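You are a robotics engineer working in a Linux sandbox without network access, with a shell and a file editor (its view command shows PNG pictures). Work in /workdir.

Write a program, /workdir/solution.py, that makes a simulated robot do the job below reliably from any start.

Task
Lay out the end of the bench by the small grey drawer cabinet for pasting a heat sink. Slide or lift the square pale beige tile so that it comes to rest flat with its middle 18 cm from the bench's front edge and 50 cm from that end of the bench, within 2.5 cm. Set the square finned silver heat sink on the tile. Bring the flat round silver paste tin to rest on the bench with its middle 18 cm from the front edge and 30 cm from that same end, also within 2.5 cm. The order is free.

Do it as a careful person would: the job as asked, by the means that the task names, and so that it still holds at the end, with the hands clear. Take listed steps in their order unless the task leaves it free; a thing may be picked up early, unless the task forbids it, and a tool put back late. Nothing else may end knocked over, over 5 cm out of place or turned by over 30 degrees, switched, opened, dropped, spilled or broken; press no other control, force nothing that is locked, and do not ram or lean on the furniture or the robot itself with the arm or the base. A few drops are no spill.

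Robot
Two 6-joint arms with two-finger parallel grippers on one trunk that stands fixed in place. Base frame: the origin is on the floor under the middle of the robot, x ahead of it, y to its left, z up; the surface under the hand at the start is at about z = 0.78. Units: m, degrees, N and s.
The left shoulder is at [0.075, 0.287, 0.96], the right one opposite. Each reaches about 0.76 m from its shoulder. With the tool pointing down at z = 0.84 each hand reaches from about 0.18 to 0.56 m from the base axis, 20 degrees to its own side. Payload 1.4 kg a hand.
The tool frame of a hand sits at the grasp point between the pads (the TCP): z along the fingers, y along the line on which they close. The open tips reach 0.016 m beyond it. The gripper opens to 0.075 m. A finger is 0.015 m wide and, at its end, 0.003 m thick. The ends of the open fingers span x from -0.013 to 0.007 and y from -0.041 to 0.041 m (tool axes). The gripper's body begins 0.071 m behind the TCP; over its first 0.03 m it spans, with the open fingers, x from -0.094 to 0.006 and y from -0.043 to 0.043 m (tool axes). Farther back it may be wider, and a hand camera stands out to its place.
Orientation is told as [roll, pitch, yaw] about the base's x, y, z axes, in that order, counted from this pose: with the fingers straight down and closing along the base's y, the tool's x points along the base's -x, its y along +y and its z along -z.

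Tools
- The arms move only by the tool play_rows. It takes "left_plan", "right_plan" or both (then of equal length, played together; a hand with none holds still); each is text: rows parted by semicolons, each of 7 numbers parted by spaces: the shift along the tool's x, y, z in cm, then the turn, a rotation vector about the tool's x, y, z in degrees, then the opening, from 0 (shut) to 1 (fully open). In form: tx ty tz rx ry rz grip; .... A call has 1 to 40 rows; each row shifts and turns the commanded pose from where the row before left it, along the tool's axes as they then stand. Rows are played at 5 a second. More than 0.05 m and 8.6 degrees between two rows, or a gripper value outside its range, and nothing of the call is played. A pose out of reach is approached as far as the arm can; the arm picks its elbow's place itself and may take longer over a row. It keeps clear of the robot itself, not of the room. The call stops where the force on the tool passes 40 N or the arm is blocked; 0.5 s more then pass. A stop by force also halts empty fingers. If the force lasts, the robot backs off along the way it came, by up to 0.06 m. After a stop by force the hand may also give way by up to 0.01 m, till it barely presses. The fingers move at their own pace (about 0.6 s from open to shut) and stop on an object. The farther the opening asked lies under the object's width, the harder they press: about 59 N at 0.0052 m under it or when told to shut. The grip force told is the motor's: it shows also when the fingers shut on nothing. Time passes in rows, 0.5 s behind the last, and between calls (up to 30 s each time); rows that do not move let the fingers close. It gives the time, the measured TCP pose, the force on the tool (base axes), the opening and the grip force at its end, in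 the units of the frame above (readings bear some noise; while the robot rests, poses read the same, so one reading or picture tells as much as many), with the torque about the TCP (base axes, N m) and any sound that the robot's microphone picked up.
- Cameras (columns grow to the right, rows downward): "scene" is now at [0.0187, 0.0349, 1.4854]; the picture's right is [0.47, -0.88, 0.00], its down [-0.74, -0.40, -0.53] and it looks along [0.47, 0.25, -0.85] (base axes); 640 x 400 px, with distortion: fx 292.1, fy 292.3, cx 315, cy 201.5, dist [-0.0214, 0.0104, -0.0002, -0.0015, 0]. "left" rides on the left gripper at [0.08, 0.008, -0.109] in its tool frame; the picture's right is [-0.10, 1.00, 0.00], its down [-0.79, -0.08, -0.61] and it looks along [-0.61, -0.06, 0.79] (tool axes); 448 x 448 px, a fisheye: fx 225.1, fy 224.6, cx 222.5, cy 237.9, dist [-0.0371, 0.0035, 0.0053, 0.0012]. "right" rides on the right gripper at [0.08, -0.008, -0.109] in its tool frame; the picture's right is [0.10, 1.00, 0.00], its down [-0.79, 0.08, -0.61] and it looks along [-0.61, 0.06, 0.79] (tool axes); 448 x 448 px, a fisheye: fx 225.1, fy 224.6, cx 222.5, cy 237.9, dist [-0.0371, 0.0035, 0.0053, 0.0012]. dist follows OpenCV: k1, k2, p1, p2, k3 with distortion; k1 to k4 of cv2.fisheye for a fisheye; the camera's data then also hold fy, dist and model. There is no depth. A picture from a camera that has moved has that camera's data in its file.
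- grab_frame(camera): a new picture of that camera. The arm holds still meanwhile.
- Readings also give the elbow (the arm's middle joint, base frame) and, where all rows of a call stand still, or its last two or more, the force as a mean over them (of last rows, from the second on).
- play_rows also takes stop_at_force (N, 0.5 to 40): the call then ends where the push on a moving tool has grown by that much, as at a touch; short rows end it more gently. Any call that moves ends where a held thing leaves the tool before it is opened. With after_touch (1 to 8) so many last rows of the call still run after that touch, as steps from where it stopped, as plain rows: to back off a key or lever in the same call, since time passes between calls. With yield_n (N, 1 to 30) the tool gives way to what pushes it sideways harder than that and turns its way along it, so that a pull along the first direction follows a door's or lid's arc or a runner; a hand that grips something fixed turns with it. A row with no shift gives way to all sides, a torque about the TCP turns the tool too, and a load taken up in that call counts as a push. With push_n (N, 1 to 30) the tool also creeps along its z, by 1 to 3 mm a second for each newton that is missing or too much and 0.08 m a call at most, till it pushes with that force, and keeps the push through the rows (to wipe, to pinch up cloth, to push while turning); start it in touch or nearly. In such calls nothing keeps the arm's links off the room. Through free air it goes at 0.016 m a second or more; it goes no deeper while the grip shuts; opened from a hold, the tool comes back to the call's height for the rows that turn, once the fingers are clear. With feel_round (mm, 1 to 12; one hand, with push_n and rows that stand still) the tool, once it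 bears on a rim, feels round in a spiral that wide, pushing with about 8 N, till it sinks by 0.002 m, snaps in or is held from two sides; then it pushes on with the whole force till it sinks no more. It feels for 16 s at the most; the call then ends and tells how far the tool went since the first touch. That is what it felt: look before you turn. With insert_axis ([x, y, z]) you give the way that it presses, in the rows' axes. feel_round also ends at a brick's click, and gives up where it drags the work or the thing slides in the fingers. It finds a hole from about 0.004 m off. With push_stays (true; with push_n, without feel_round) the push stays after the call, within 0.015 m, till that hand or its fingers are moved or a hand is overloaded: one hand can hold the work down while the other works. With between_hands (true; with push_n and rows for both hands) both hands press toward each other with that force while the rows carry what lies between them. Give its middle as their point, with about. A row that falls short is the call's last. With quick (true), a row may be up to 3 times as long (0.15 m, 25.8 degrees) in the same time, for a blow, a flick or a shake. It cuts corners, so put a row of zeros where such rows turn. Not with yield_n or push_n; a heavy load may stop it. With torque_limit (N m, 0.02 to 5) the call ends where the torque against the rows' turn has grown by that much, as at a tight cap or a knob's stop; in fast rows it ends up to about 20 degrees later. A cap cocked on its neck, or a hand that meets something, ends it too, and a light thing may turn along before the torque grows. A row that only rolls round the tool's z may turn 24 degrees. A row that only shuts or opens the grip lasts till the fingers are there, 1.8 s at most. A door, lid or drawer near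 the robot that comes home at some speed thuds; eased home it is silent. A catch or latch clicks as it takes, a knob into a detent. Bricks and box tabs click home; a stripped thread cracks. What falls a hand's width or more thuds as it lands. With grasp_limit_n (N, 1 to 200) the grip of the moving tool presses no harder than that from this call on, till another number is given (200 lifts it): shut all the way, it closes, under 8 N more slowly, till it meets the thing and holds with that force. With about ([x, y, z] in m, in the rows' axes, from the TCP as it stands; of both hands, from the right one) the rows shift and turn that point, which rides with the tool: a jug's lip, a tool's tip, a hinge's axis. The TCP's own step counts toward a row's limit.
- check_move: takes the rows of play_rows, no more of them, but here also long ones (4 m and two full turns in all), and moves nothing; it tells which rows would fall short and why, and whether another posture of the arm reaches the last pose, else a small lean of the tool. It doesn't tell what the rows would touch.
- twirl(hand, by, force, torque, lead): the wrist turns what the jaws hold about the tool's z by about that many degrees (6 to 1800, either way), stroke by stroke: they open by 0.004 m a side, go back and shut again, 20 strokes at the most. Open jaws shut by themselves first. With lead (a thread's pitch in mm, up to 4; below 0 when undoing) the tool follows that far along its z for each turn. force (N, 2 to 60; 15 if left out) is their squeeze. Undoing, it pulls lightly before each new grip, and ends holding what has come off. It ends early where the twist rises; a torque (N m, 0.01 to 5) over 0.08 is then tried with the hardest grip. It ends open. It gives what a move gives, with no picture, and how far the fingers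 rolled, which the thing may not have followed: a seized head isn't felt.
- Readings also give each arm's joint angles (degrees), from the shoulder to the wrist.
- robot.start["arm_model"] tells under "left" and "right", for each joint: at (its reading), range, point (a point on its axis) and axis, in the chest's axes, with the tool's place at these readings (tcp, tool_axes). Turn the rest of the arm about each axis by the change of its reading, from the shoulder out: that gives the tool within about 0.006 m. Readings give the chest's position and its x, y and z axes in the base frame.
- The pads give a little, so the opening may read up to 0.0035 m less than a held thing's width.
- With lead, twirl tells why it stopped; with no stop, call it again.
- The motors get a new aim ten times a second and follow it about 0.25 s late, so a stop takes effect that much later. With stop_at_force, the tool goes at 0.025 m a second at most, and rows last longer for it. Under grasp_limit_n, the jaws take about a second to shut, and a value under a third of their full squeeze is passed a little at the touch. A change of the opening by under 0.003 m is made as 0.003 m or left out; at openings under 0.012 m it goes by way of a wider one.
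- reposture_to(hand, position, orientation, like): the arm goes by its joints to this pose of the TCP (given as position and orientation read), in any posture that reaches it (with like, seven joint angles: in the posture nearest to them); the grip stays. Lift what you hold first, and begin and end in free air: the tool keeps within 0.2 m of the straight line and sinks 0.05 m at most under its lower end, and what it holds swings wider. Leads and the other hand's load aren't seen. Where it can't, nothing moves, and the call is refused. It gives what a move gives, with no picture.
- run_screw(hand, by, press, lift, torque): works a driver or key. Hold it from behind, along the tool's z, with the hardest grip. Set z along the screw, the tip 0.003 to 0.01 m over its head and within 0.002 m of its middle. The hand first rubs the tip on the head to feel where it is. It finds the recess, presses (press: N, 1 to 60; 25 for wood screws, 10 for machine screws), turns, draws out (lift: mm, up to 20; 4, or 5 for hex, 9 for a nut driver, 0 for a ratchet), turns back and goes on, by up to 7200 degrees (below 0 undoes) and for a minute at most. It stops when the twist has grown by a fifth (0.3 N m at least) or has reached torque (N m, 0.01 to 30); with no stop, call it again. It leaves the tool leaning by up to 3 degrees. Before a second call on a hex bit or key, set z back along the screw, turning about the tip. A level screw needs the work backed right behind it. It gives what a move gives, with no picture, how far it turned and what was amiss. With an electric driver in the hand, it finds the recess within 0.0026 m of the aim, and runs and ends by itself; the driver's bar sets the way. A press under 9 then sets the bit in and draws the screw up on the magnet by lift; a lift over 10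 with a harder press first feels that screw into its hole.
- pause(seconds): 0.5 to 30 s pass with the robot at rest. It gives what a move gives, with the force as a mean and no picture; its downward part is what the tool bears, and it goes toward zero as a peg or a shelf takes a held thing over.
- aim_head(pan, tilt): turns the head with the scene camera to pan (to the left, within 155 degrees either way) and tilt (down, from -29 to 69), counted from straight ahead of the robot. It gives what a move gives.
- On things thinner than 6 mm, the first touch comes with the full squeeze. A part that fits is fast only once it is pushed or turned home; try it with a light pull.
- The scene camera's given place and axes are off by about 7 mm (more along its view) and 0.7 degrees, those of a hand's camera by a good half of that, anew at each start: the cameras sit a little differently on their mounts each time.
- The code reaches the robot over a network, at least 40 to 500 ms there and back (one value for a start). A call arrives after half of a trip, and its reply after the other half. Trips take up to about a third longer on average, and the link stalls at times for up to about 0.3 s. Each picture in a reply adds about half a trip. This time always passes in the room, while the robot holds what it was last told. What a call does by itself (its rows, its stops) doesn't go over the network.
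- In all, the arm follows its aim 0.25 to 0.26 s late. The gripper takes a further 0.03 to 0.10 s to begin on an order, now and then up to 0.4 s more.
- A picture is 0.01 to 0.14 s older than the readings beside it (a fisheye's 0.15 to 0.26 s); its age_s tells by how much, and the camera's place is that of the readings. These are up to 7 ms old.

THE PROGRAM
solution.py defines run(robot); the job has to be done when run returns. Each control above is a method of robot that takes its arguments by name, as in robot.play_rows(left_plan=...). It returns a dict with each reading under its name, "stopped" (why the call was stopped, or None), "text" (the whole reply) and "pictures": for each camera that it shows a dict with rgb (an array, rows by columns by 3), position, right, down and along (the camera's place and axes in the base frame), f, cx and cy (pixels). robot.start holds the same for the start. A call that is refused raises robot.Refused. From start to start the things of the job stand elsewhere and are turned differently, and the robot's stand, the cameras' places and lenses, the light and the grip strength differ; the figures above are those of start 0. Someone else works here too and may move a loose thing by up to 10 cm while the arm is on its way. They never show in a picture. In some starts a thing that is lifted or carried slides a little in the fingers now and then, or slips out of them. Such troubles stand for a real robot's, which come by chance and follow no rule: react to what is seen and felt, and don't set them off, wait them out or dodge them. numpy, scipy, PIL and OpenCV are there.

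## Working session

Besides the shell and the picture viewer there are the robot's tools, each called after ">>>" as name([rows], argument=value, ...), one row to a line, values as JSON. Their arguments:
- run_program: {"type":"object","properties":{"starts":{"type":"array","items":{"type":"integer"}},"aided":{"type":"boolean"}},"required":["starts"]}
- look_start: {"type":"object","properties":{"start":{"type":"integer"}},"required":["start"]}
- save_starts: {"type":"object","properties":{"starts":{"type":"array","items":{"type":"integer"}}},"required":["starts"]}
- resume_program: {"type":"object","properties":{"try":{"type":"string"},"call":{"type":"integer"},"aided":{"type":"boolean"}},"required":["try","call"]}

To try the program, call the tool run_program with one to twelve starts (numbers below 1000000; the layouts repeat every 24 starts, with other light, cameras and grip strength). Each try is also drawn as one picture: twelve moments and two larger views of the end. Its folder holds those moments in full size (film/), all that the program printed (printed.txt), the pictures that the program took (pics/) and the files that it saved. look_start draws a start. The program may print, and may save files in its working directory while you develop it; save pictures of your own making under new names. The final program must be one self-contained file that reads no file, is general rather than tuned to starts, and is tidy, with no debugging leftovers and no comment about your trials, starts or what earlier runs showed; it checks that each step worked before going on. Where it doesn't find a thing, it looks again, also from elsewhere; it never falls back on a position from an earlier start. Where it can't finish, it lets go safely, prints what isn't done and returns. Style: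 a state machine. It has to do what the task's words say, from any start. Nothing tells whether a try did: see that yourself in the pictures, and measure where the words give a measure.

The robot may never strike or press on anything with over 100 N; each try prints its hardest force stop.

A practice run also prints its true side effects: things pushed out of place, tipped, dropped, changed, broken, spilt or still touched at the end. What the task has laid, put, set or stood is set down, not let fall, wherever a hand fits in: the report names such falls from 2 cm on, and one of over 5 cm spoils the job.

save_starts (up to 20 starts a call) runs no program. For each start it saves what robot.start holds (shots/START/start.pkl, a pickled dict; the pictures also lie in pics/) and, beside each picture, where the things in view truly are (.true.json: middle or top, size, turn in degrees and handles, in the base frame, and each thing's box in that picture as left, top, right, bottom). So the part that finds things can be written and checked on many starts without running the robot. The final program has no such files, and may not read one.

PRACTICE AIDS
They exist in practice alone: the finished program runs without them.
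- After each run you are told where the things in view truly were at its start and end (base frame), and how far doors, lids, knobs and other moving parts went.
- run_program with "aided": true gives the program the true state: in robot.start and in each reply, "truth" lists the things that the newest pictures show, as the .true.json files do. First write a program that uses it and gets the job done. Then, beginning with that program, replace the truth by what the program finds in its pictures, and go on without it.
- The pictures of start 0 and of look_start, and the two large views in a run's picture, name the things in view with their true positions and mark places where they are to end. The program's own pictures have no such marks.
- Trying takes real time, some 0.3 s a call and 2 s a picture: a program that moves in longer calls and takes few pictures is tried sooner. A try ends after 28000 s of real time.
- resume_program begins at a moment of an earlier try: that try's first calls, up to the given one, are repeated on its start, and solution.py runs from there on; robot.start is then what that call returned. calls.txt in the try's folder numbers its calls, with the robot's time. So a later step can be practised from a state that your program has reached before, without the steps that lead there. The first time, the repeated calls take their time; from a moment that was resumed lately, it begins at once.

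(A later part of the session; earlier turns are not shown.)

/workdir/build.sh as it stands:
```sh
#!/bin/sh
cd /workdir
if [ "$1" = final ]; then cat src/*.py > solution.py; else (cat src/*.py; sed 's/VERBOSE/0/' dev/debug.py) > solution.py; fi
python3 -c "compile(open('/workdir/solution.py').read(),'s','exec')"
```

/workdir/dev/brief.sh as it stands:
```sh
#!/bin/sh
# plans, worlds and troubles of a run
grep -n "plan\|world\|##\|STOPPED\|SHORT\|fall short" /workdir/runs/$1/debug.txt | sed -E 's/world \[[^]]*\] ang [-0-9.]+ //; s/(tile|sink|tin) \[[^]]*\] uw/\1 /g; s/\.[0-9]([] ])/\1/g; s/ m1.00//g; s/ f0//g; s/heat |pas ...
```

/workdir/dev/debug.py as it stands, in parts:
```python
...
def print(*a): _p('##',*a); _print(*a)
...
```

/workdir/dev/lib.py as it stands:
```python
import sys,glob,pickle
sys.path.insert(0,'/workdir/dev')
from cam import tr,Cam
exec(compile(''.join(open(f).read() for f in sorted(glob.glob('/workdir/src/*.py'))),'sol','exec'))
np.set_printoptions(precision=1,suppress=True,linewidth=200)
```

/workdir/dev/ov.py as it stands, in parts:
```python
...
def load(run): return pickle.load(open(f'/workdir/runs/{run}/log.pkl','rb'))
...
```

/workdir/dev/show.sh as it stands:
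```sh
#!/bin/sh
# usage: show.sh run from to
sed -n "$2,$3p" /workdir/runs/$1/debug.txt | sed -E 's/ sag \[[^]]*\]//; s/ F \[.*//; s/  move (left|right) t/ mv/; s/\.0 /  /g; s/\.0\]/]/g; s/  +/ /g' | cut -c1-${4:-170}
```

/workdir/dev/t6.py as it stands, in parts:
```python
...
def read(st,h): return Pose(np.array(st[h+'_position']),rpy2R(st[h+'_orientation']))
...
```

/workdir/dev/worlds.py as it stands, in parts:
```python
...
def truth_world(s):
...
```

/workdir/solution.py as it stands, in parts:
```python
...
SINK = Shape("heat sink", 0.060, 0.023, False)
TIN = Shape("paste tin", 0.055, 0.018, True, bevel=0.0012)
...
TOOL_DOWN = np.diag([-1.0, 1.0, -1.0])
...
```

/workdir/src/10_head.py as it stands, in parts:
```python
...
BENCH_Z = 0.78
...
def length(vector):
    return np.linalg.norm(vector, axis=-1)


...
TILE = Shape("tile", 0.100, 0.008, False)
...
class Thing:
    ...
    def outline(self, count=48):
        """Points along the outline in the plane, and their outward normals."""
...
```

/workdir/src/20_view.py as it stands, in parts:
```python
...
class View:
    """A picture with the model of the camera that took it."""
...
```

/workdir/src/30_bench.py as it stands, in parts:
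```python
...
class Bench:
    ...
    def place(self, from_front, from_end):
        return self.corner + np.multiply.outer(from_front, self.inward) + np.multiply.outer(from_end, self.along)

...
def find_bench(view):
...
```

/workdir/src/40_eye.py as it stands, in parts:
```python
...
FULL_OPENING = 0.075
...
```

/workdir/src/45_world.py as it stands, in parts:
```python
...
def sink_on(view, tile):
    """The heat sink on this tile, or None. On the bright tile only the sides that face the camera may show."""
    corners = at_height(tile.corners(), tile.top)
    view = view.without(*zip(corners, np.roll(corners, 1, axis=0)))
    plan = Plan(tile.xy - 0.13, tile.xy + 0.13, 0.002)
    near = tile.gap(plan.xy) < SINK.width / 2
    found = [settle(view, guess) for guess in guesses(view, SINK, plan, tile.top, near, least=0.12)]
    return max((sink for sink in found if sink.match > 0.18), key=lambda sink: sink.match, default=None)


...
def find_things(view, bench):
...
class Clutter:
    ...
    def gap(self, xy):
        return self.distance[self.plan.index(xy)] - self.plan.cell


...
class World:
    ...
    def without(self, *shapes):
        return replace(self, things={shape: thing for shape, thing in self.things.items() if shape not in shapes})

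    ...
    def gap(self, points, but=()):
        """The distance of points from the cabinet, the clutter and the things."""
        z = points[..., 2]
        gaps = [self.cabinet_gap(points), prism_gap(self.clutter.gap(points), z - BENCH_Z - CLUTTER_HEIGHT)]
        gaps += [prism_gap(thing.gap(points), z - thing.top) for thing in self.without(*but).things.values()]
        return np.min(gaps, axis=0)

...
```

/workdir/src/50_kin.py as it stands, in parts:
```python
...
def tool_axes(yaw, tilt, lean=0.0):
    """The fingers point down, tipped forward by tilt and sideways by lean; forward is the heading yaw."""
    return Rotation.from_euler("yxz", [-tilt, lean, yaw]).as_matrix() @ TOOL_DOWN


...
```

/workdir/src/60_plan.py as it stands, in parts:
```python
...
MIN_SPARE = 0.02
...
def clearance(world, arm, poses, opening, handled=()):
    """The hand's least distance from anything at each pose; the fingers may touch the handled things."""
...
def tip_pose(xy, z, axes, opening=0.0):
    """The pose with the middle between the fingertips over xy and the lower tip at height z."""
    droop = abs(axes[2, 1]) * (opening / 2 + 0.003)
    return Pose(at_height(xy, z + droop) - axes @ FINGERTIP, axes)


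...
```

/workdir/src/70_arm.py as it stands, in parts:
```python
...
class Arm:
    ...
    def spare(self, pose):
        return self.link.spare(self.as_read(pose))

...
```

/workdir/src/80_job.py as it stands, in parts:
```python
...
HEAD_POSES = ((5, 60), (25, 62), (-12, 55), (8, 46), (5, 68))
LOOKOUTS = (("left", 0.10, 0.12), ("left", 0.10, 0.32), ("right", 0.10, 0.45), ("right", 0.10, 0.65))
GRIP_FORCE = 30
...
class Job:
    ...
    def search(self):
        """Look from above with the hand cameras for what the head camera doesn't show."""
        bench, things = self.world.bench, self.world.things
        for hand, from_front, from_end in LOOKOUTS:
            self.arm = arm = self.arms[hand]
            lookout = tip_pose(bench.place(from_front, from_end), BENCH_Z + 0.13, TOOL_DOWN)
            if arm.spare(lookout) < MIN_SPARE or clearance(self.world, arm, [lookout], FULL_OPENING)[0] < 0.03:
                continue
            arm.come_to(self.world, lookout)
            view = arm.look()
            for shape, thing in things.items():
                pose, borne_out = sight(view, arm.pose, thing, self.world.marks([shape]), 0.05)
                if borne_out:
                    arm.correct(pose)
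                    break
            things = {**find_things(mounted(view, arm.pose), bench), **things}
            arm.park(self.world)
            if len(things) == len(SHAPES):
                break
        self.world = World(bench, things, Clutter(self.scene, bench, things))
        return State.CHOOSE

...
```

```bash
cd /workdir; dev/show.sh 022_start2 1 22 200; echo; dev/show.sh 022_start13 1 22 200; echo; dev/brief.sh 022_start13
```

```text
SURVEY t 0 call 0
 pic 0 scene call 4 tile [405 49 784] y-117 t0 sink [540 194 791] y-116 t0 tin [575 101 789] y-106 t0
 pic 1 scene call 6 tile [405 49 784] y-117 t0 sink [540 194 791] y-116 t0 tin [575 101 789] y-106 t0
 pic 2 scene call 8 tile [405 49 784] y-117 t0 sink [540 194 791] y-116 t0 tin [575 101 789] y-106 t0
 pic 3 scene call 10 tile [405 49 784] y-117 t0 sink [540 194 791] y-116 t0 tin [575 101 789] y-106 t0
 pic 4 scene call 12 tile [405 49 784] y-117 t0 sink [540 194 791] y-116 t0 tin [575 101 789] y-106 t0
SEARCH t 21.4 call 12
 pic 5 left call 14 tile [405 49 784] y-117 t0 sink [540 194 791] y-116 t0 tin [575 101 789] y-106 t0
 correct by [-7.5 6.5 1.7] [-0.6 -4.3 2] shift [-7.5 6.5 1.7] [0 -4.3 2] tipz 132.7
 pic 6 right call 17 tile [405 49 784] y-117 t0 sink [540 194 791] y-116 t0 tin [575 101 789] y-106 t0
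 correct by [-7.6 8.1 2.3] [0.4 2.1 -3.6] shift [-7.6 8.1 2.3] [1.4 1.6 -3.6] tipz 133.8
 pic 7 right call 20 tile [405 49 784] y-117 t0 sink [540 194 791] y-116 t0 tin [575 101 789] y-106 t0
 correct by [-1.5 4.1 0.1] [0.8 -0.8 0] shift [-9.1 12.1 2.4] [2.3 0.8 -3.5] tipz 128.0
CHOOSE t 48.1 call 21
 check every row is in reach
 world [284 367.8] ang -0.3 [310 166] heat sink [531.8 201.9] uw[248.6 164.7] y63 f0 m0.87 paste tin [567.3 111] uw[284.6 255.4] y0 f0 m1.00 tile [396.8 58.1] uw[114.3 309.2] y63 f0 m1.00
 plan Push tile right yaw 109 tilt 16 lean 0 -> [461.5 -133.1] [180 500]
APPROACH t 48.1 call 22
 pic 8 right call 24 tile [405 49 784] y-117 t0 sink [540 194 791] y-116 t0 tin [575 101 789] y-106 t0
 correct by [0.3 -11.9 -6] [-0.6 0.8 0.5] shift [-8.7 0.2 -3.7] [2.4 1.8 -3] tipz 50.4
 mv 56.9 to [381.9 102 819] err [3 -1.6 -1.2] [0.1 -0.1 -0.1] tipz 20.8 op 75 sp 24
 mv 58 to [381.9 102 819] err [-0.5 -2.8 -3.5] [-0.4 0.5 -0.1] tipz 18.5 op 75 sp 24

SURVEY t 0 call 0
 pic 0 scene call 4 tile [377 73 784] y172 t0 sink [508 258 791] y166 t0 tin [511 155 789] y70 t0
 pic 1 scene call 6 tile [377 73 784] y172 t0 sink [508 258 791] y166 t0 tin [511 155 789] y70 t0
 pic 2 scene call 8 tile [377 73 784] y172 t0 sink [508 258 791] y166 t0 tin [511 155 789] y70 t0
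 pic 3 scene call 10 tile [377 73 784] y172 t0 sink [508 258 791] y166 t0 tin [511 155 789] y70 t0
 pic 4 scene call 12 tile [377 73 784] y172 t0 sink [508 258 791] y166 t0 tin [511 155 789] y70 t0
SEARCH t 22.8 call 12
 pic 5 left call 14 tile [377 73 784] y172 t0 sink [508 258 791] y166 t0 tin [511 155 789] y70 t0
 correct by [-5.8 -1.6 4.9] [-0.2 2.1 -2.1] shift [-5.8 -1.6 4.9] [-0.8 1.9 -2.1] tipz 133.8
CHOOSE t 33.2 call 15
 check every row is in reach
 check every row is in reach
 check every row is in reach
 world [282 310.7] ang -0.3 [318 166] paste tin [504.2 152.7] uw[223.2 156.7] y0 f0 m1.00 tile [369.1 72] uw[88.5 238.2] y81 f0 m1.00 heat sink [314.9 143.7] uw[33.9 166.9] y0 f8 m0.27
 plan Carry heat sink left yaw 0 tilt 10 lean 0 -> [391.5 230.1] [110 80]
APPROACH t 33.2 call 18
 pic 6 left call 20 tile [377 73 784] y172 t0 sink [508 258 791] y166 t0 tin [511 155 789] y70 t0
 correct by [-2.4 2.3 -4.9] [0.7 -0.6 0.2] shift [-8.2 0.8 -0] [0.1 1.8 -1.9] tipz 70.9
 mv 43.7 to [310.7 143.7 839.8] err [0.9 0.2 -0] [0.2 0 0.1] tipz 43 op 75 sp 107
 pic 7 left call 22 tile [377 73 784] y172 t0 sink [508 258 791] y166 t0 tin [511 155 789] y70 t0
 correct by [-1.1 -0.4 0.8] [-0 0 -0.1] shift [-9.3 0.4 0.8] [0.1 1.8 -1.9] tipz 43.8
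 mv 46.8 to [310.7 143.7 809.8] err [-1.2 0.6 -0.2] [0.2 0 0.1] tipz 12.8 op 75 sp 100

14: [318 166] tin [223 156] y0 tile [88 238] y81 sink [33 166] y0 f8 m0.27
15: plan Carry sink left yaw 0 tilt 10 lean 0 -> [391 230] [110 80]
24:## Trouble in grasp: the fingers didn't close on the sink
31: [318 166] sink [221 51] y76 tin [225 155] y0 tile [88 238] y81
32: plan Push tile right yaw 109 tilt 24 lean 0 -> [458 -190] [180 500]
91: [318 166] sink [221 51] y76 tin [225 155] y0 tile [177 501] y72
92: plan Carry sink left yaw -14 tilt 44 lean 0 -> [456 -191] [177 501]
122: [318 166] tin [225 155] y0 tile [176 501] y72 m0.81 sink [176 504] y53 f8 m0.46
123: plan Carry tin left yaw -50 tilt 30 lean 0 -> [460 9] [180 300]
135: STOPPED ['head pan, tilt: [5.1, 60]', 'stopped in row 8 (left hand): the held thing left the tool; the commanded pose is now the measured one']
136:## Trouble in carry: stopped in row 8 (left hand): the held thing left the tool; the commanded pose is now the measured one
143: [318 166] tin [204 222] y0 tile [176 501] y72 m0.81 sink [176 504] y53 f8 m0.46
144: plan Carry tin left yaw -100 tilt 20 lean 0 -> [460 9] [180 300]
167: [318 166] tin [175 297] y0 tile [176 501] y72 m0.81 sink [176 504] y53 f8 m0.46
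```

```bash
cd /workdir/dev; python3 ov.py 022_start2 5 6 7 022_start13 5
```

```text
(no output)
```

View /workdir/v/a.png

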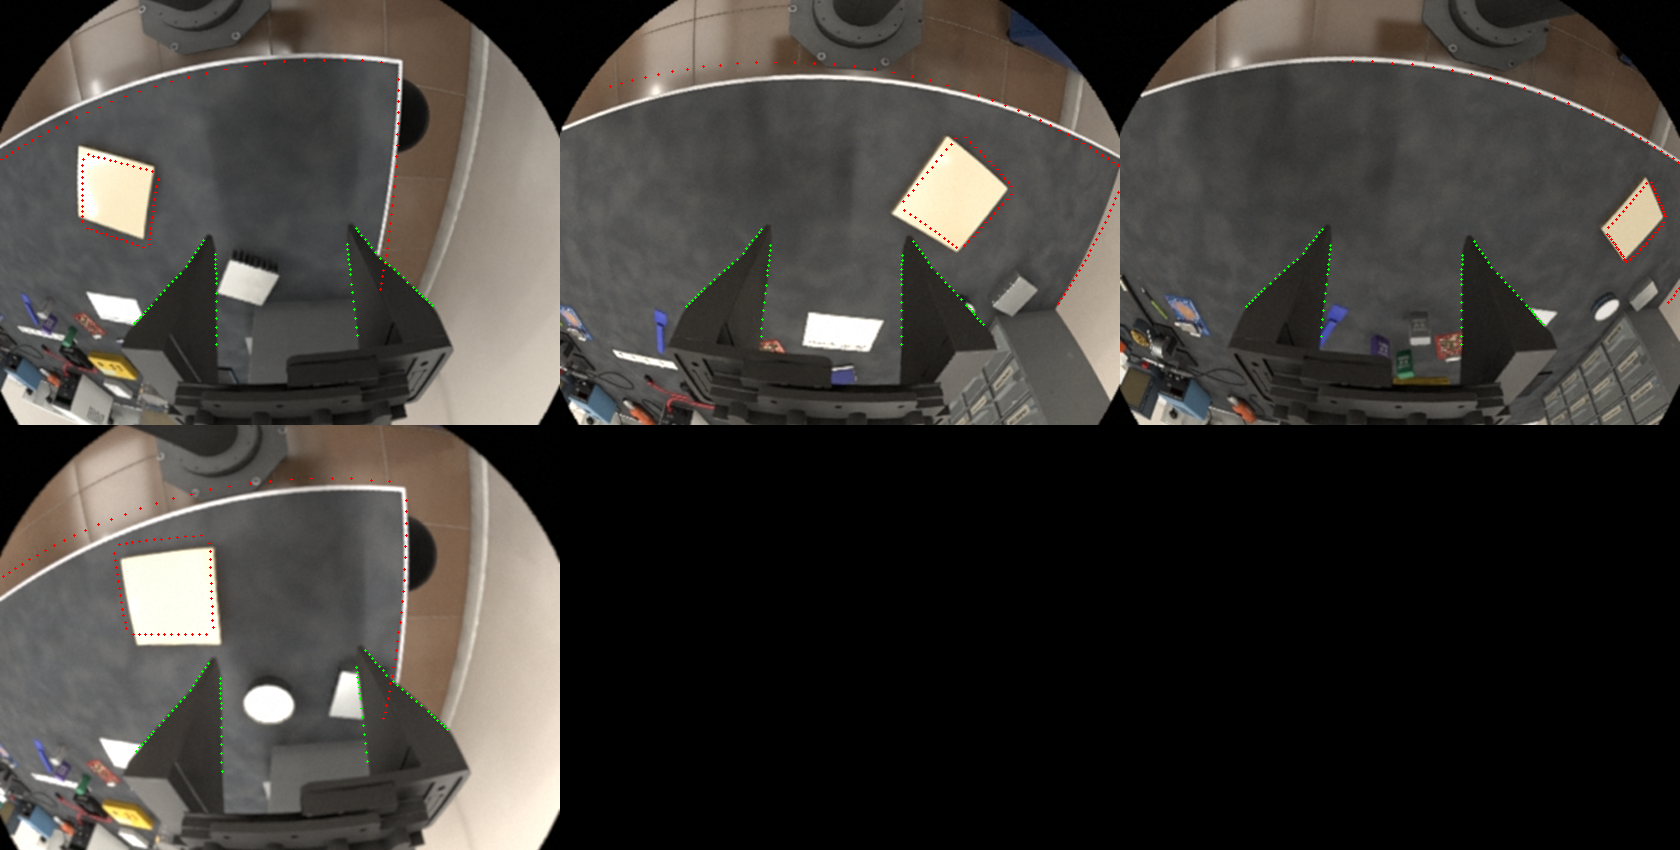

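```bash
cd /workdir/dev; cat > t27.py <<'EOF'
from ov import *
import glob,os
from multiprocessing import Pool
def work(run):
    st,log=load(run); res=[]
    for i,r in enumerate(log):
        if r['cam']!='scene' or not r['truth']: continue
        T={t['name']:t for t in r['truth']}
        if 'ceramic tile' not in T or 'spare heat sink' not in T: continue
        v=View(r['pic']); b=find_bench(v)
        if b is None: continue
        th=find_things(v,b)
        if TILE not in th: res.append((run,i,'notile')); continue
        tile=th[TILE]; rel=(np.array(T['spare heat sink']['centre'])-T['ceramic tile']['centre'])
        s=sink_on(v,tile)
        on=rel[2]>0.010
        if s is None: res.append((run,i,on,None)); continue
        res.append((run,i,on,s.match,length(s.xy-tile.xy-rel[:2])*1e3,length(s.xy-tile.xy)*1e3,np.mean(tile.gap(s.outline()[0])>0)))
    return res
if __name__=='__main__':
    runs=[os.path.basename(d) for d in sorted(glob.glob('/workdir/runs/*')) if os.path.exists(d+'/log.pkl') and int(os.path.basename(d)[:3])>=9]
    with Pool(8) as p: R=sum(p.map(work,runs),[])
    print(len(R),'notile',[r[:2] for r in R if r[2]=='notile'])
    R=[r for r in R if r[2]!='notile']
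    print('on, missed',[r[:2] for r in R if r[2] and r[3] is None])
    tp=sorted([r for r in R if r[2] and r[3]],key=lambda r:r[3]); print('true',len(tp),'maxerr %.1f'%max(r[4] for r in tp))
    for r in tp[:8]+[r for r in tp if r[6]>0.05]: print('  ',r[0],r[1],'m %.2f err %.0f off %.0f share %.2f'%r[3:])
    fp=sorted([r for r in R if not r[2] and r[3]],key=lambda r:-r[3]); print('false',len(fp),'of',sum(not r[2] for r in R))
    for r in fp[:20]: print('  ',r[0],r[1],'m %.2f err %.0f off %.0f share %.2f'%r[3:])
EOF
OMP_NUM_THREADS=1 python3 t27.py; sed -n 1,30p t18.py; cat worlds.py
```

```text
from worlds import *
import time, multiprocessing as mp
def perturb(w,rng,sh):
    for _ in range(100):
        t=w.things[sh]; n=replace(t,xy=t.xy+rng.uniform(.04,.1)*heading(rng.uniform(0,7)),yaw=t.yaw+rng.normal(0,.3))
        pts=at_height(np.vstack([n.outline()[0],n.corners()]),BENCH_Z+.002)
        if w.gap(pts,[sh]).min()>.004 and min(m.min() for m in w.bench.measure(pts))>0.003: return w.moved(n)
    return w
def sim(k):
    s=k%24; w,L=truth_world(s); rng=np.random.default_rng(k); seq=[]; t0=time.time()
    when=-1 if k<24 else (0 if k%5 else 1); sh=SHAPES[rng.integers(3)] if when==0 else TILE
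    for n in range(10):
        if n==when: w=perturb(w,rng,sh); seq.append('(%s>%s)'%(sh.name[-4:],np.round(w.bench.measure(w.things[sh].xy),2).tolist()))
        mis=[x for x in SHAPES if length(w.things[x].xy-goal_of(w,x)[0])>.01]
        if not mis: return k,True,seq,time.time()-t0
        j=next(filter(None,plans(w,L,mis)),None)
        if j is None: seq.append('STUCK '+str({x.name[-4:]:np.round(w.bench.measure(t.xy),3).tolist() for x,t in w.things.items()})); break
        g=replace(j.thing,xy=j.goal) if isinstance(j,Push) else j.goal
        e=Rotation.from_matrix(j.contact.axes@TOOL_DOWN).as_euler('yxz',degrees=True)
        at=length(g.xy-goal_of(w,g.shape)[0])<.01
        seq.append('%s:%s%s t%.0f%s%s'%(type(j).__name__[0],j.thing.shape.name[-4:],j.hand[0].upper(),-e[0],'' if isinstance(j,Push) else ' h%.0f'%((j.route[0].foot-j.thing.foot)*1e3),'' if at else str(np.round(w.bench.measure(g.xy),2).tolist())))
        w=w.moved(g)
    return k,False,seq,time.time()-t0
if __name__=='__main__':
    a,b=int(sys.argv[1]),int(sys.argv[2]); mn=int(sys.argv[3]) if len(sys.argv)>3 else 0
    with mp.Pool() as p: R=p.map(sim,range(a,b),1)
    for k,ok,seq,t in R:
        if not ok or len(seq)>=mn: print(k,'' if ok else 'FAIL',' '.join(seq),'%.0fs'%t)
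    print(sum(r[1] for r in R),'of',len(R))
from lib import *
import json,types
def truth_world(s):
    T={}
    for c in ['scene','left','right']:
        for t in json.load(open(f'/workdir/shots/{s}/pics/000_{c}.true.json'))['things']: T[t['name']]=t
    T=tr({'truth':list(T.values())}); st=pickle.load(open(f'/workdir/shots/{s}/start.pkl','rb'))
    fx=T['bench']['centre'][0]-0.644; ey=T['bench']['centre'][1]+1.37
    bench=Bench(np.array([fx,ey]),np.array([1.,0]),np.array([0,-1.]),(0.313,0.165))
    c0,low,dist=pickle.load(open('/workdir/dev/clutter.pkl','rb'))
    cl=Clutter.__new__(Clutter); lo=low-c0+bench.corner; cl.plan=Plan(lo,lo+(np.array(dist.shape)-0.5)*0.004,0.004); cl.distance=dist
    th={sh:Thing(sh,np.array(T[n]['centre'][:2]),np.radians(T[n]['yaw'])) for n,sh in (('tile',TILE),('sink',SINK),('tin',TIN))}
    return World(bench,th,cl),{h:Arm(types.SimpleNamespace(start=st,check_move=lambda **k:{'text':''},Refused=KeyError),h) for h in HANDS}
def ang(p):
    e=Rotation.from_matrix(p.axes@TOOL_DOWN).as_euler('yxz',degrees=True); return 'yaw %.0f tilt %.0f lean %.0f'%(e[2],-e[0],e[1])
def desc(w,L,j):
    if j is None: return 'NONE'
    g=j.goal if isinstance(j,Push) else j.goal.xy
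    return f"{type(j).__name__} {j.thing.shape.name} {j.hand} {ang(j.contact)} clr {clearance(w,L[j.hand],[j.contact],j.opening,[j.thing.shape])[0]*1e3:.0f} sp {L[j.hand].spare(j.contact)*1e3:.0f} ->{np.round(w.bench.measure(g),2).tolist()}"+('' if isinstance(j,Push) else f" h{(j.route[0].foot-j.thing.foot)*1e3:.0f}")multiprocessing.pool.RemoteTraceback: 
"""
Traceback (most recent call last):
  File "/workdir/dev/t27.py", line 5, in work
    st,log=load(run); res=[]
    ^^^^^^
ValueError: too many values to unpack (expected 2)
"""

The above exception was the direct cause of the following exception:

Traceback (most recent call last):
  File "/workdir/dev/t27.py", line 22, in <module>
    with Pool(8) as p: R=sum(p.map(work,runs),[])
                             ~~~~~^^^^^^^^^^^
ValueError: too many values to unpack (expected 2)
```

```bash
cd /workdir/dev; sed -i 's/>=9\]/>=12]/' t27.py; OMP_NUM_THREADS=1 python3 t27.py 2>&1 | tail -50
cat > t28.py <<'EOF'
from worlds import *
for tilt in (0,15,25):
  for hand,u,e in (("left",.10,.12),("left",.16,.10),("left",.18,.30),("left",.10,.32),("right",.10,.45),("right",.18,.45),("right",.10,.65),("right",.18,.65)):
    n=0
    for s in range(24):
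        if (s,) not in globals().setdefault('C',{}): C[(s,)]=truth_world(s)
        w,L=C[(s,)]; p=tip_pose(w.bench.place(u,e),BENCH_Z+.13,tool_axes(0,np.radians(tilt)))
        n+=L[hand].spare(p)>MIN_SPARE and clearance(w,L[hand],[p],FULL_OPENING)[0]>.03
    print(tilt,hand,u,e,n)
EOF
python3 t28.py
```

```text
   016_start36 18 m 0.41 err 1 off 4 share 0.00
   016_start36 21 m 0.42 err 1 off 4 share 0.00
   021_start44 23 m 0.42 err 2 off 8 share 0.00
   021_start44 20 m 0.42 err 2 off 9 share 0.00
   017_start37 59 m 0.55 err 5 off 63 share 0.67
   017_start37 74 m 0.55 err 5 off 63 share 0.67
   017_start37 82 m 0.55 err 5 off 63 share 0.67
   017_start37 78 m 0.55 err 5 off 63 share 0.67
   017_start37 84 m 0.55 err 5 off 63 share 0.67
   017_start37 88 m 0.55 err 4 off 62 share 0.67
   017_start37 52 m 0.55 err 5 off 63 share 0.67
   017_start37 80 m 0.55 err 5 off 63 share 0.67
   017_start37 86 m 0.55 err 5 off 63 share 0.67
   017_start37 49 m 0.55 err 5 off 63 share 0.67
   017_start37 40 m 0.55 err 4 off 62 share 0.67
   017_start37 64 m 0.55 err 5 off 63 share 0.67
   017_start37 67 m 0.55 err 5 off 62 share 0.67
   017_start37 76 m 0.55 err 5 off 63 share 0.67
   017_start37 62 m 0.55 err 5 off 63 share 0.67
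   017_start37 72 m 0.55 err 5 off 63 share 0.67
   017_start37 56 m 0.55 err 5 off 63 share 0.67
   017_start37 70 m 0.55 err 5 off 63 share 0.67
   019_start37 6 m 0.57 err 5 off 62 share 0.69
   019_start37 3 m 0.58 err 4 off 62 share 0.67
   019_start37 0 m 0.58 err 4 off 62 share 0.67
   017_start37 25 m 0.59 err 4 off 62 share 0.67
   021_start46 27 m 0.66 err 0 off 39 share 0.35
   021_start46 34 m 0.66 err 1 off 21 share 0.15
   021_start46 29 m 0.68 err 1 off 39 share 0.42
false 61 of 130
   013_start24 36 m 0.73 err 6 off 92 share 1.00
   013_start24 39 m 0.73 err 6 off 92 share 1.00
   021_start41 0 m 0.33 err 357 off 114 share 1.00
   017_start41 0 m 0.32 err 357 off 113 share 1.00
   016_start34 0 m 0.30 err 231 off 85 share 0.90
   013_start30 0 m 0.30 err 406 off 81 share 0.81
   016_start30 0 m 0.30 err 409 off 85 share 0.85
   013_start30 19 m 0.30 err 406 off 81 share 0.81
   017_start38 0 m 0.30 err 198 off 75 share 0.77
   017_start39 0 m 0.30 err 396 off 92 share 0.90
   017_start42 0 m 0.30 err 368 off 95 share 0.90
   022_start13 8 m 0.30 err 325 off 99 share 0.92
   022_start13 2 m 0.30 err 321 off 96 share 0.90
   022_start13 3 m 0.29 err 236 off 91 share 0.88
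   013_start30 29 m 0.29 err 406 off 81 share 0.81
   017_start37 0 m 0.29 err 237 off 91 share 0.88
   012_start27 2 m 0.29 err 270 off 83 share 0.85
   013_start30 39 m 0.29 err 387 off 60 share 0.67
   016_start33 0 m 0.29 err 285 off 82 share 0.79
   013_start30 50 m 0.28 err 387 off 60 share 0.69
0 left 0.1 0.12 24
0 left 0.16 0.1 0
0 left 0.18 0.3 0
0 left 0.1 0.32 2
0 right 0.1 0.45 22
0 right 0.18 0.45 5
0 right 0.1 0.65 24
0 right 0.18 0.65 7
15 left 0.1 0.12 24
15 left 0.16 0.1 24
15 left 0.18 0.3 13
15 left 0.1 0.32 22
15 right 0.1 0.45 24
15 right 0.18 0.45 22
15 right 0.1 0.65 24
15 right 0.18 0.65 24
25 left 0.1 0.12 24
25 left 0.16 0.1 24
25 left 0.18 0.3 22
25 left 0.1 0.32 24
25 right 0.1 0.45 24
25 right 0.18 0.45 24
25 right 0.1 0.65 24
25 right 0.18 0.65 24
```

```bash
cd /workdir; python3 - <<'EOF'
def sub(p,a,b):
    s=open(p).read(); assert s.count(a)==1,(p,a); open(p,'w').write(s.replace(a,b))
sub('src/45_world.py',"""    return max((sink for sink in found if sink.match > 0.18), key=lambda sink: sink.match, default=None)
""","""    found = [sink for sink in found if sink.match > 0.18 + 0.35 * np.mean(tile.gap(sink.outline()[0]) > 0)]
    return max(found, key=lambda sink: sink.match, default=None)
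""")
sub('src/45_world.py','"""The heat sink on this tile, or None. On the bright tile only the sides that face the camera may show."""',
 '"""The heat sink on this tile, or None. Less of its outline shows before the bright tile than before the bench."""')
sub('src/80_job.py','(("left", 0.10, 0.12), ("left", 0.10, 0.32), ("right", 0.10, 0.45), ("right", 0.10, 0.65))','(("left", 0.16, 0.10), ("left", 0.12, 0.30), ("right", 0.18, 0.45), ("right", 0.18, 0.65))')
sub('src/80_job.py','BENCH_Z + 0.13, TOOL_DOWN)','BENCH_Z + 0.13, tool_axes(0.0, np.radians(25)))')
EOF
cd dev; sed -i 's/for r in tp\[:8\]+\[r for r in tp if r\[6\]>0.05\]/for r in tp[:6]/' t27.py; OMP_NUM_THREADS=1 python3 t27.py 2>&1 | cut -c1-300 | tail -40; cd ..; ./build.sh; cat >> solution.py <<'EOF'

_mb=map_bench; _cnt=[0]
def map_bench(view):
    w=_mb(view); _cnt[0]+=1
    if w and _cnt[0]<=5: return w.without(SINK,TIN)
    return w
EOF
```

```text
216 notile []
on, missed []
true 86 maxerr 4.8
   020_start41 60 m 0.25 err 2 off 2 share 0.00
   020_start41 63 m 0.25 err 1 off 2 share 0.00
   016_start34 36 m 0.41 err 1 off 5 share 0.00
   016_start34 32 m 0.41 err 1 off 4 share 0.00
   016_start36 18 m 0.41 err 1 off 4 share 0.00
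   016_start36 21 m 0.42 err 1 off 4 share 0.00
false 2 of 130
   013_start24 36 m 0.73 err 6 off 92 share 1.00
   013_start24 39 m 0.73 err 6 off 92 share 1.00
```

>>> run_program(starts=[13,17], aided=true)

```text
start 13: the program ran to its end; ended at 273 s after 142 calls; force stops 0; side effects: none; picture: runs/023_start13/film.png
truly, at the start (base frame, m): ceramic tile middle [0.377, 0.073, 0.784], turned 172.0 degrees; repair bench middle [0.934, -1.06, 0.39], turned 180.0 degrees; spare heat sink middle [0.508, 0.258, 0.791], turned 166.0 degrees; thermal paste tin middle [0.511, 0.155, 0.789], turned 70.0 degrees; second left small parts cabinet drawer middle [0.655, 0.22, 0.955], slid to 0.0 (shut 0.0, open 0.125); top left small parts cabinet drawer middle [0.655, 0.22, 1.028], slid to 0.0 (shut 0.0, open 0.125); third left small parts cabinet drawer middle [0.655, 0.22, 0.882], slid to 0.0 (shut 0.0, open 0.125); bottom left small parts cabinet drawer middle [0.655, 0.22, 0.809], slid to 0.0 (shut 0.0, open 0.125); job card middle [0.625, -0.11, 0.78], turned -99.0 degrees; grey block battery middle [0.605, -0.288, 0.803], turned -172.0 degrees; second second small parts cabinet drawer middle [0.752, 0.22, 0.955], slid to 0.0 (shut 0.0, open 0.125); top second small parts cabinet drawer middle [0.752, 0.22, 1.028], slid to 0.0 (shut 0.0, open 0.125); third second small parts cabinet drawer middle [0.752, 0.22, 0.882], slid to 0.0 (shut 0.0, open 0.125); button board middle [0.68, -0.22, 0.786], turned -163.0 degrees; bottom second small parts cabinet drawer middle [0.752, 0.22, 0.809], slid to 0.0 (shut 0.0, open 0.125)
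truly, at the end (base frame, m): ceramic tile middle [0.466, -0.186, 0.784], turned 163.0 degrees; repair bench middle [0.934, -1.06, 0.39], turned 180.0 degrees; spare heat sink middle [0.464, -0.189, 0.799], turned 161.0 degrees; thermal paste tin middle [0.466, 0.015, 0.789], turned 64.0 degrees
truly, parts that move: second left small parts cabinet drawer slides from 0 (shut) to 125 (open) mm: 0 at the start, 0 to 0 on the way, 0 at the end; top left small parts cabinet drawer slides from 0 (shut) to 125 (open) mm: 0 at the start, 0 to 0 on the way, 0 at the end; third left small parts cabinet drawer slides from 0 (shut) to 125 (open) mm: 0 at the start, 0 to 0 on the way, 0 at the end; bottom left small parts cabinet drawer slides from 0 (shut) to 125 (open) mm: 0 at the start, 0 to 0 on the way, 0 at the end; second second small parts cabinet drawer slides from 0 (shut) to 125 (open) mm: 0 at the start, 0 to 0 on the way, 0 at the end; top second small parts cabinet drawer slides from 0 (shut) to 125 (open) mm: 0 at the start, 0 to 0 on the way, 0 at the end; third second small parts cabinet drawer slides from 0 (shut) to 125 (open) mm: 0 at the start, 0 to 0 on the way, 0 at the end; bottom second small parts cabinet drawer slides from 0 (shut) to 125 (open) mm: 0 at the start, 0 to 0 on the way, 0 at the end
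Trouble in carry: the heat sink has slid in the fingers
RESULT tile 6 tin 6 sink 4 z799 steps 5

start 17: the program ran to its end; ended at 229 s after 150 calls; force stops 0; side effects: none; picture: runs/023_start17/film.png
truly, at the start (base frame, m): ceramic tile middle [0.547, -0.015, 0.784], turned -180.0 degrees; repair bench middle [0.984, -1.06, 0.39], turned 180.0 degrees; spare heat sink middle [0.591, 0.271, 0.791], turned -160.0 degrees; thermal paste tin middle [0.63, 0.111, 0.789], turned -170.0 degrees; top left small parts cabinet drawer middle [0.705, 0.22, 1.028], slid to 0.0 (shut 0.0, open 0.125); second left small parts cabinet drawer middle [0.705, 0.22, 0.955], slid to 0.0 (shut 0.0, open 0.125); third left small parts cabinet drawer middle [0.705, 0.22, 0.882], slid to 0.0 (shut 0.0, open 0.125)
truly, at the end (base frame, m): ceramic tile middle [0.52, -0.189, 0.784], turned -172.0 degrees; repair bench middle [0.984, -1.06, 0.39], turned 180.0 degrees; spare heat sink middle [0.522, -0.19, 0.799], turned -170.0 degrees; thermal paste tin middle [0.516, 0.016, 0.789], turned -170.0 degrees
truly, parts that move: top left small parts cabinet drawer slides from 0 (shut) to 125 (open) mm: 0 at the start, 0 to 0 on the way, 0 at the end; second left small parts cabinet drawer slides from 0 (shut) to 125 (open) mm: 0 at the start, 0 to 0 on the way, 0 at the end; third left small parts cabinet drawer slides from 0 (shut) to 125 (open) mm: 0 at the start, 0 to 0 on the way, 0 at the end; bottom left small parts cabinet drawer slides from 0 (shut) to 125 (open) mm: 0 at the start, 0 to 0 on the way, 0 at the end; second second small parts cabinet drawer slides from 0 (shut) to 125 (open) mm: 0 at the start, 0 to 0 on the way, 0 at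 the end; third second small parts cabinet drawer slides from 0 (shut) to 125 (open) mm: 0 at the start, 0 to 0 on the way, 0 at the end; top second small parts cabinet drawer slides from 0 (shut) to 125 (open) mm: 0 at the start, 0 to 0 on the way, 0 at the end; bottom second small parts cabinet drawer slides from 0 (shut) to 125 (open) mm: 0 at the start, 0 to 0 on the way, 0 at the end
Trouble in approach: the heat sink seems to have been moved
RESULT tile 1 tin 7 sink 2 z799 steps 6
```

```bash
cd /workdir; ./build.sh final; grep -n "development\|pickle\|open(" solution.py; awk 'length>120' solution.py | wc -l; wc -l solution.py; md5sum solution.py
```

```text
0
1666 solution.py
0801e805eacb06e17bfa91d66da47242  solution.py
```

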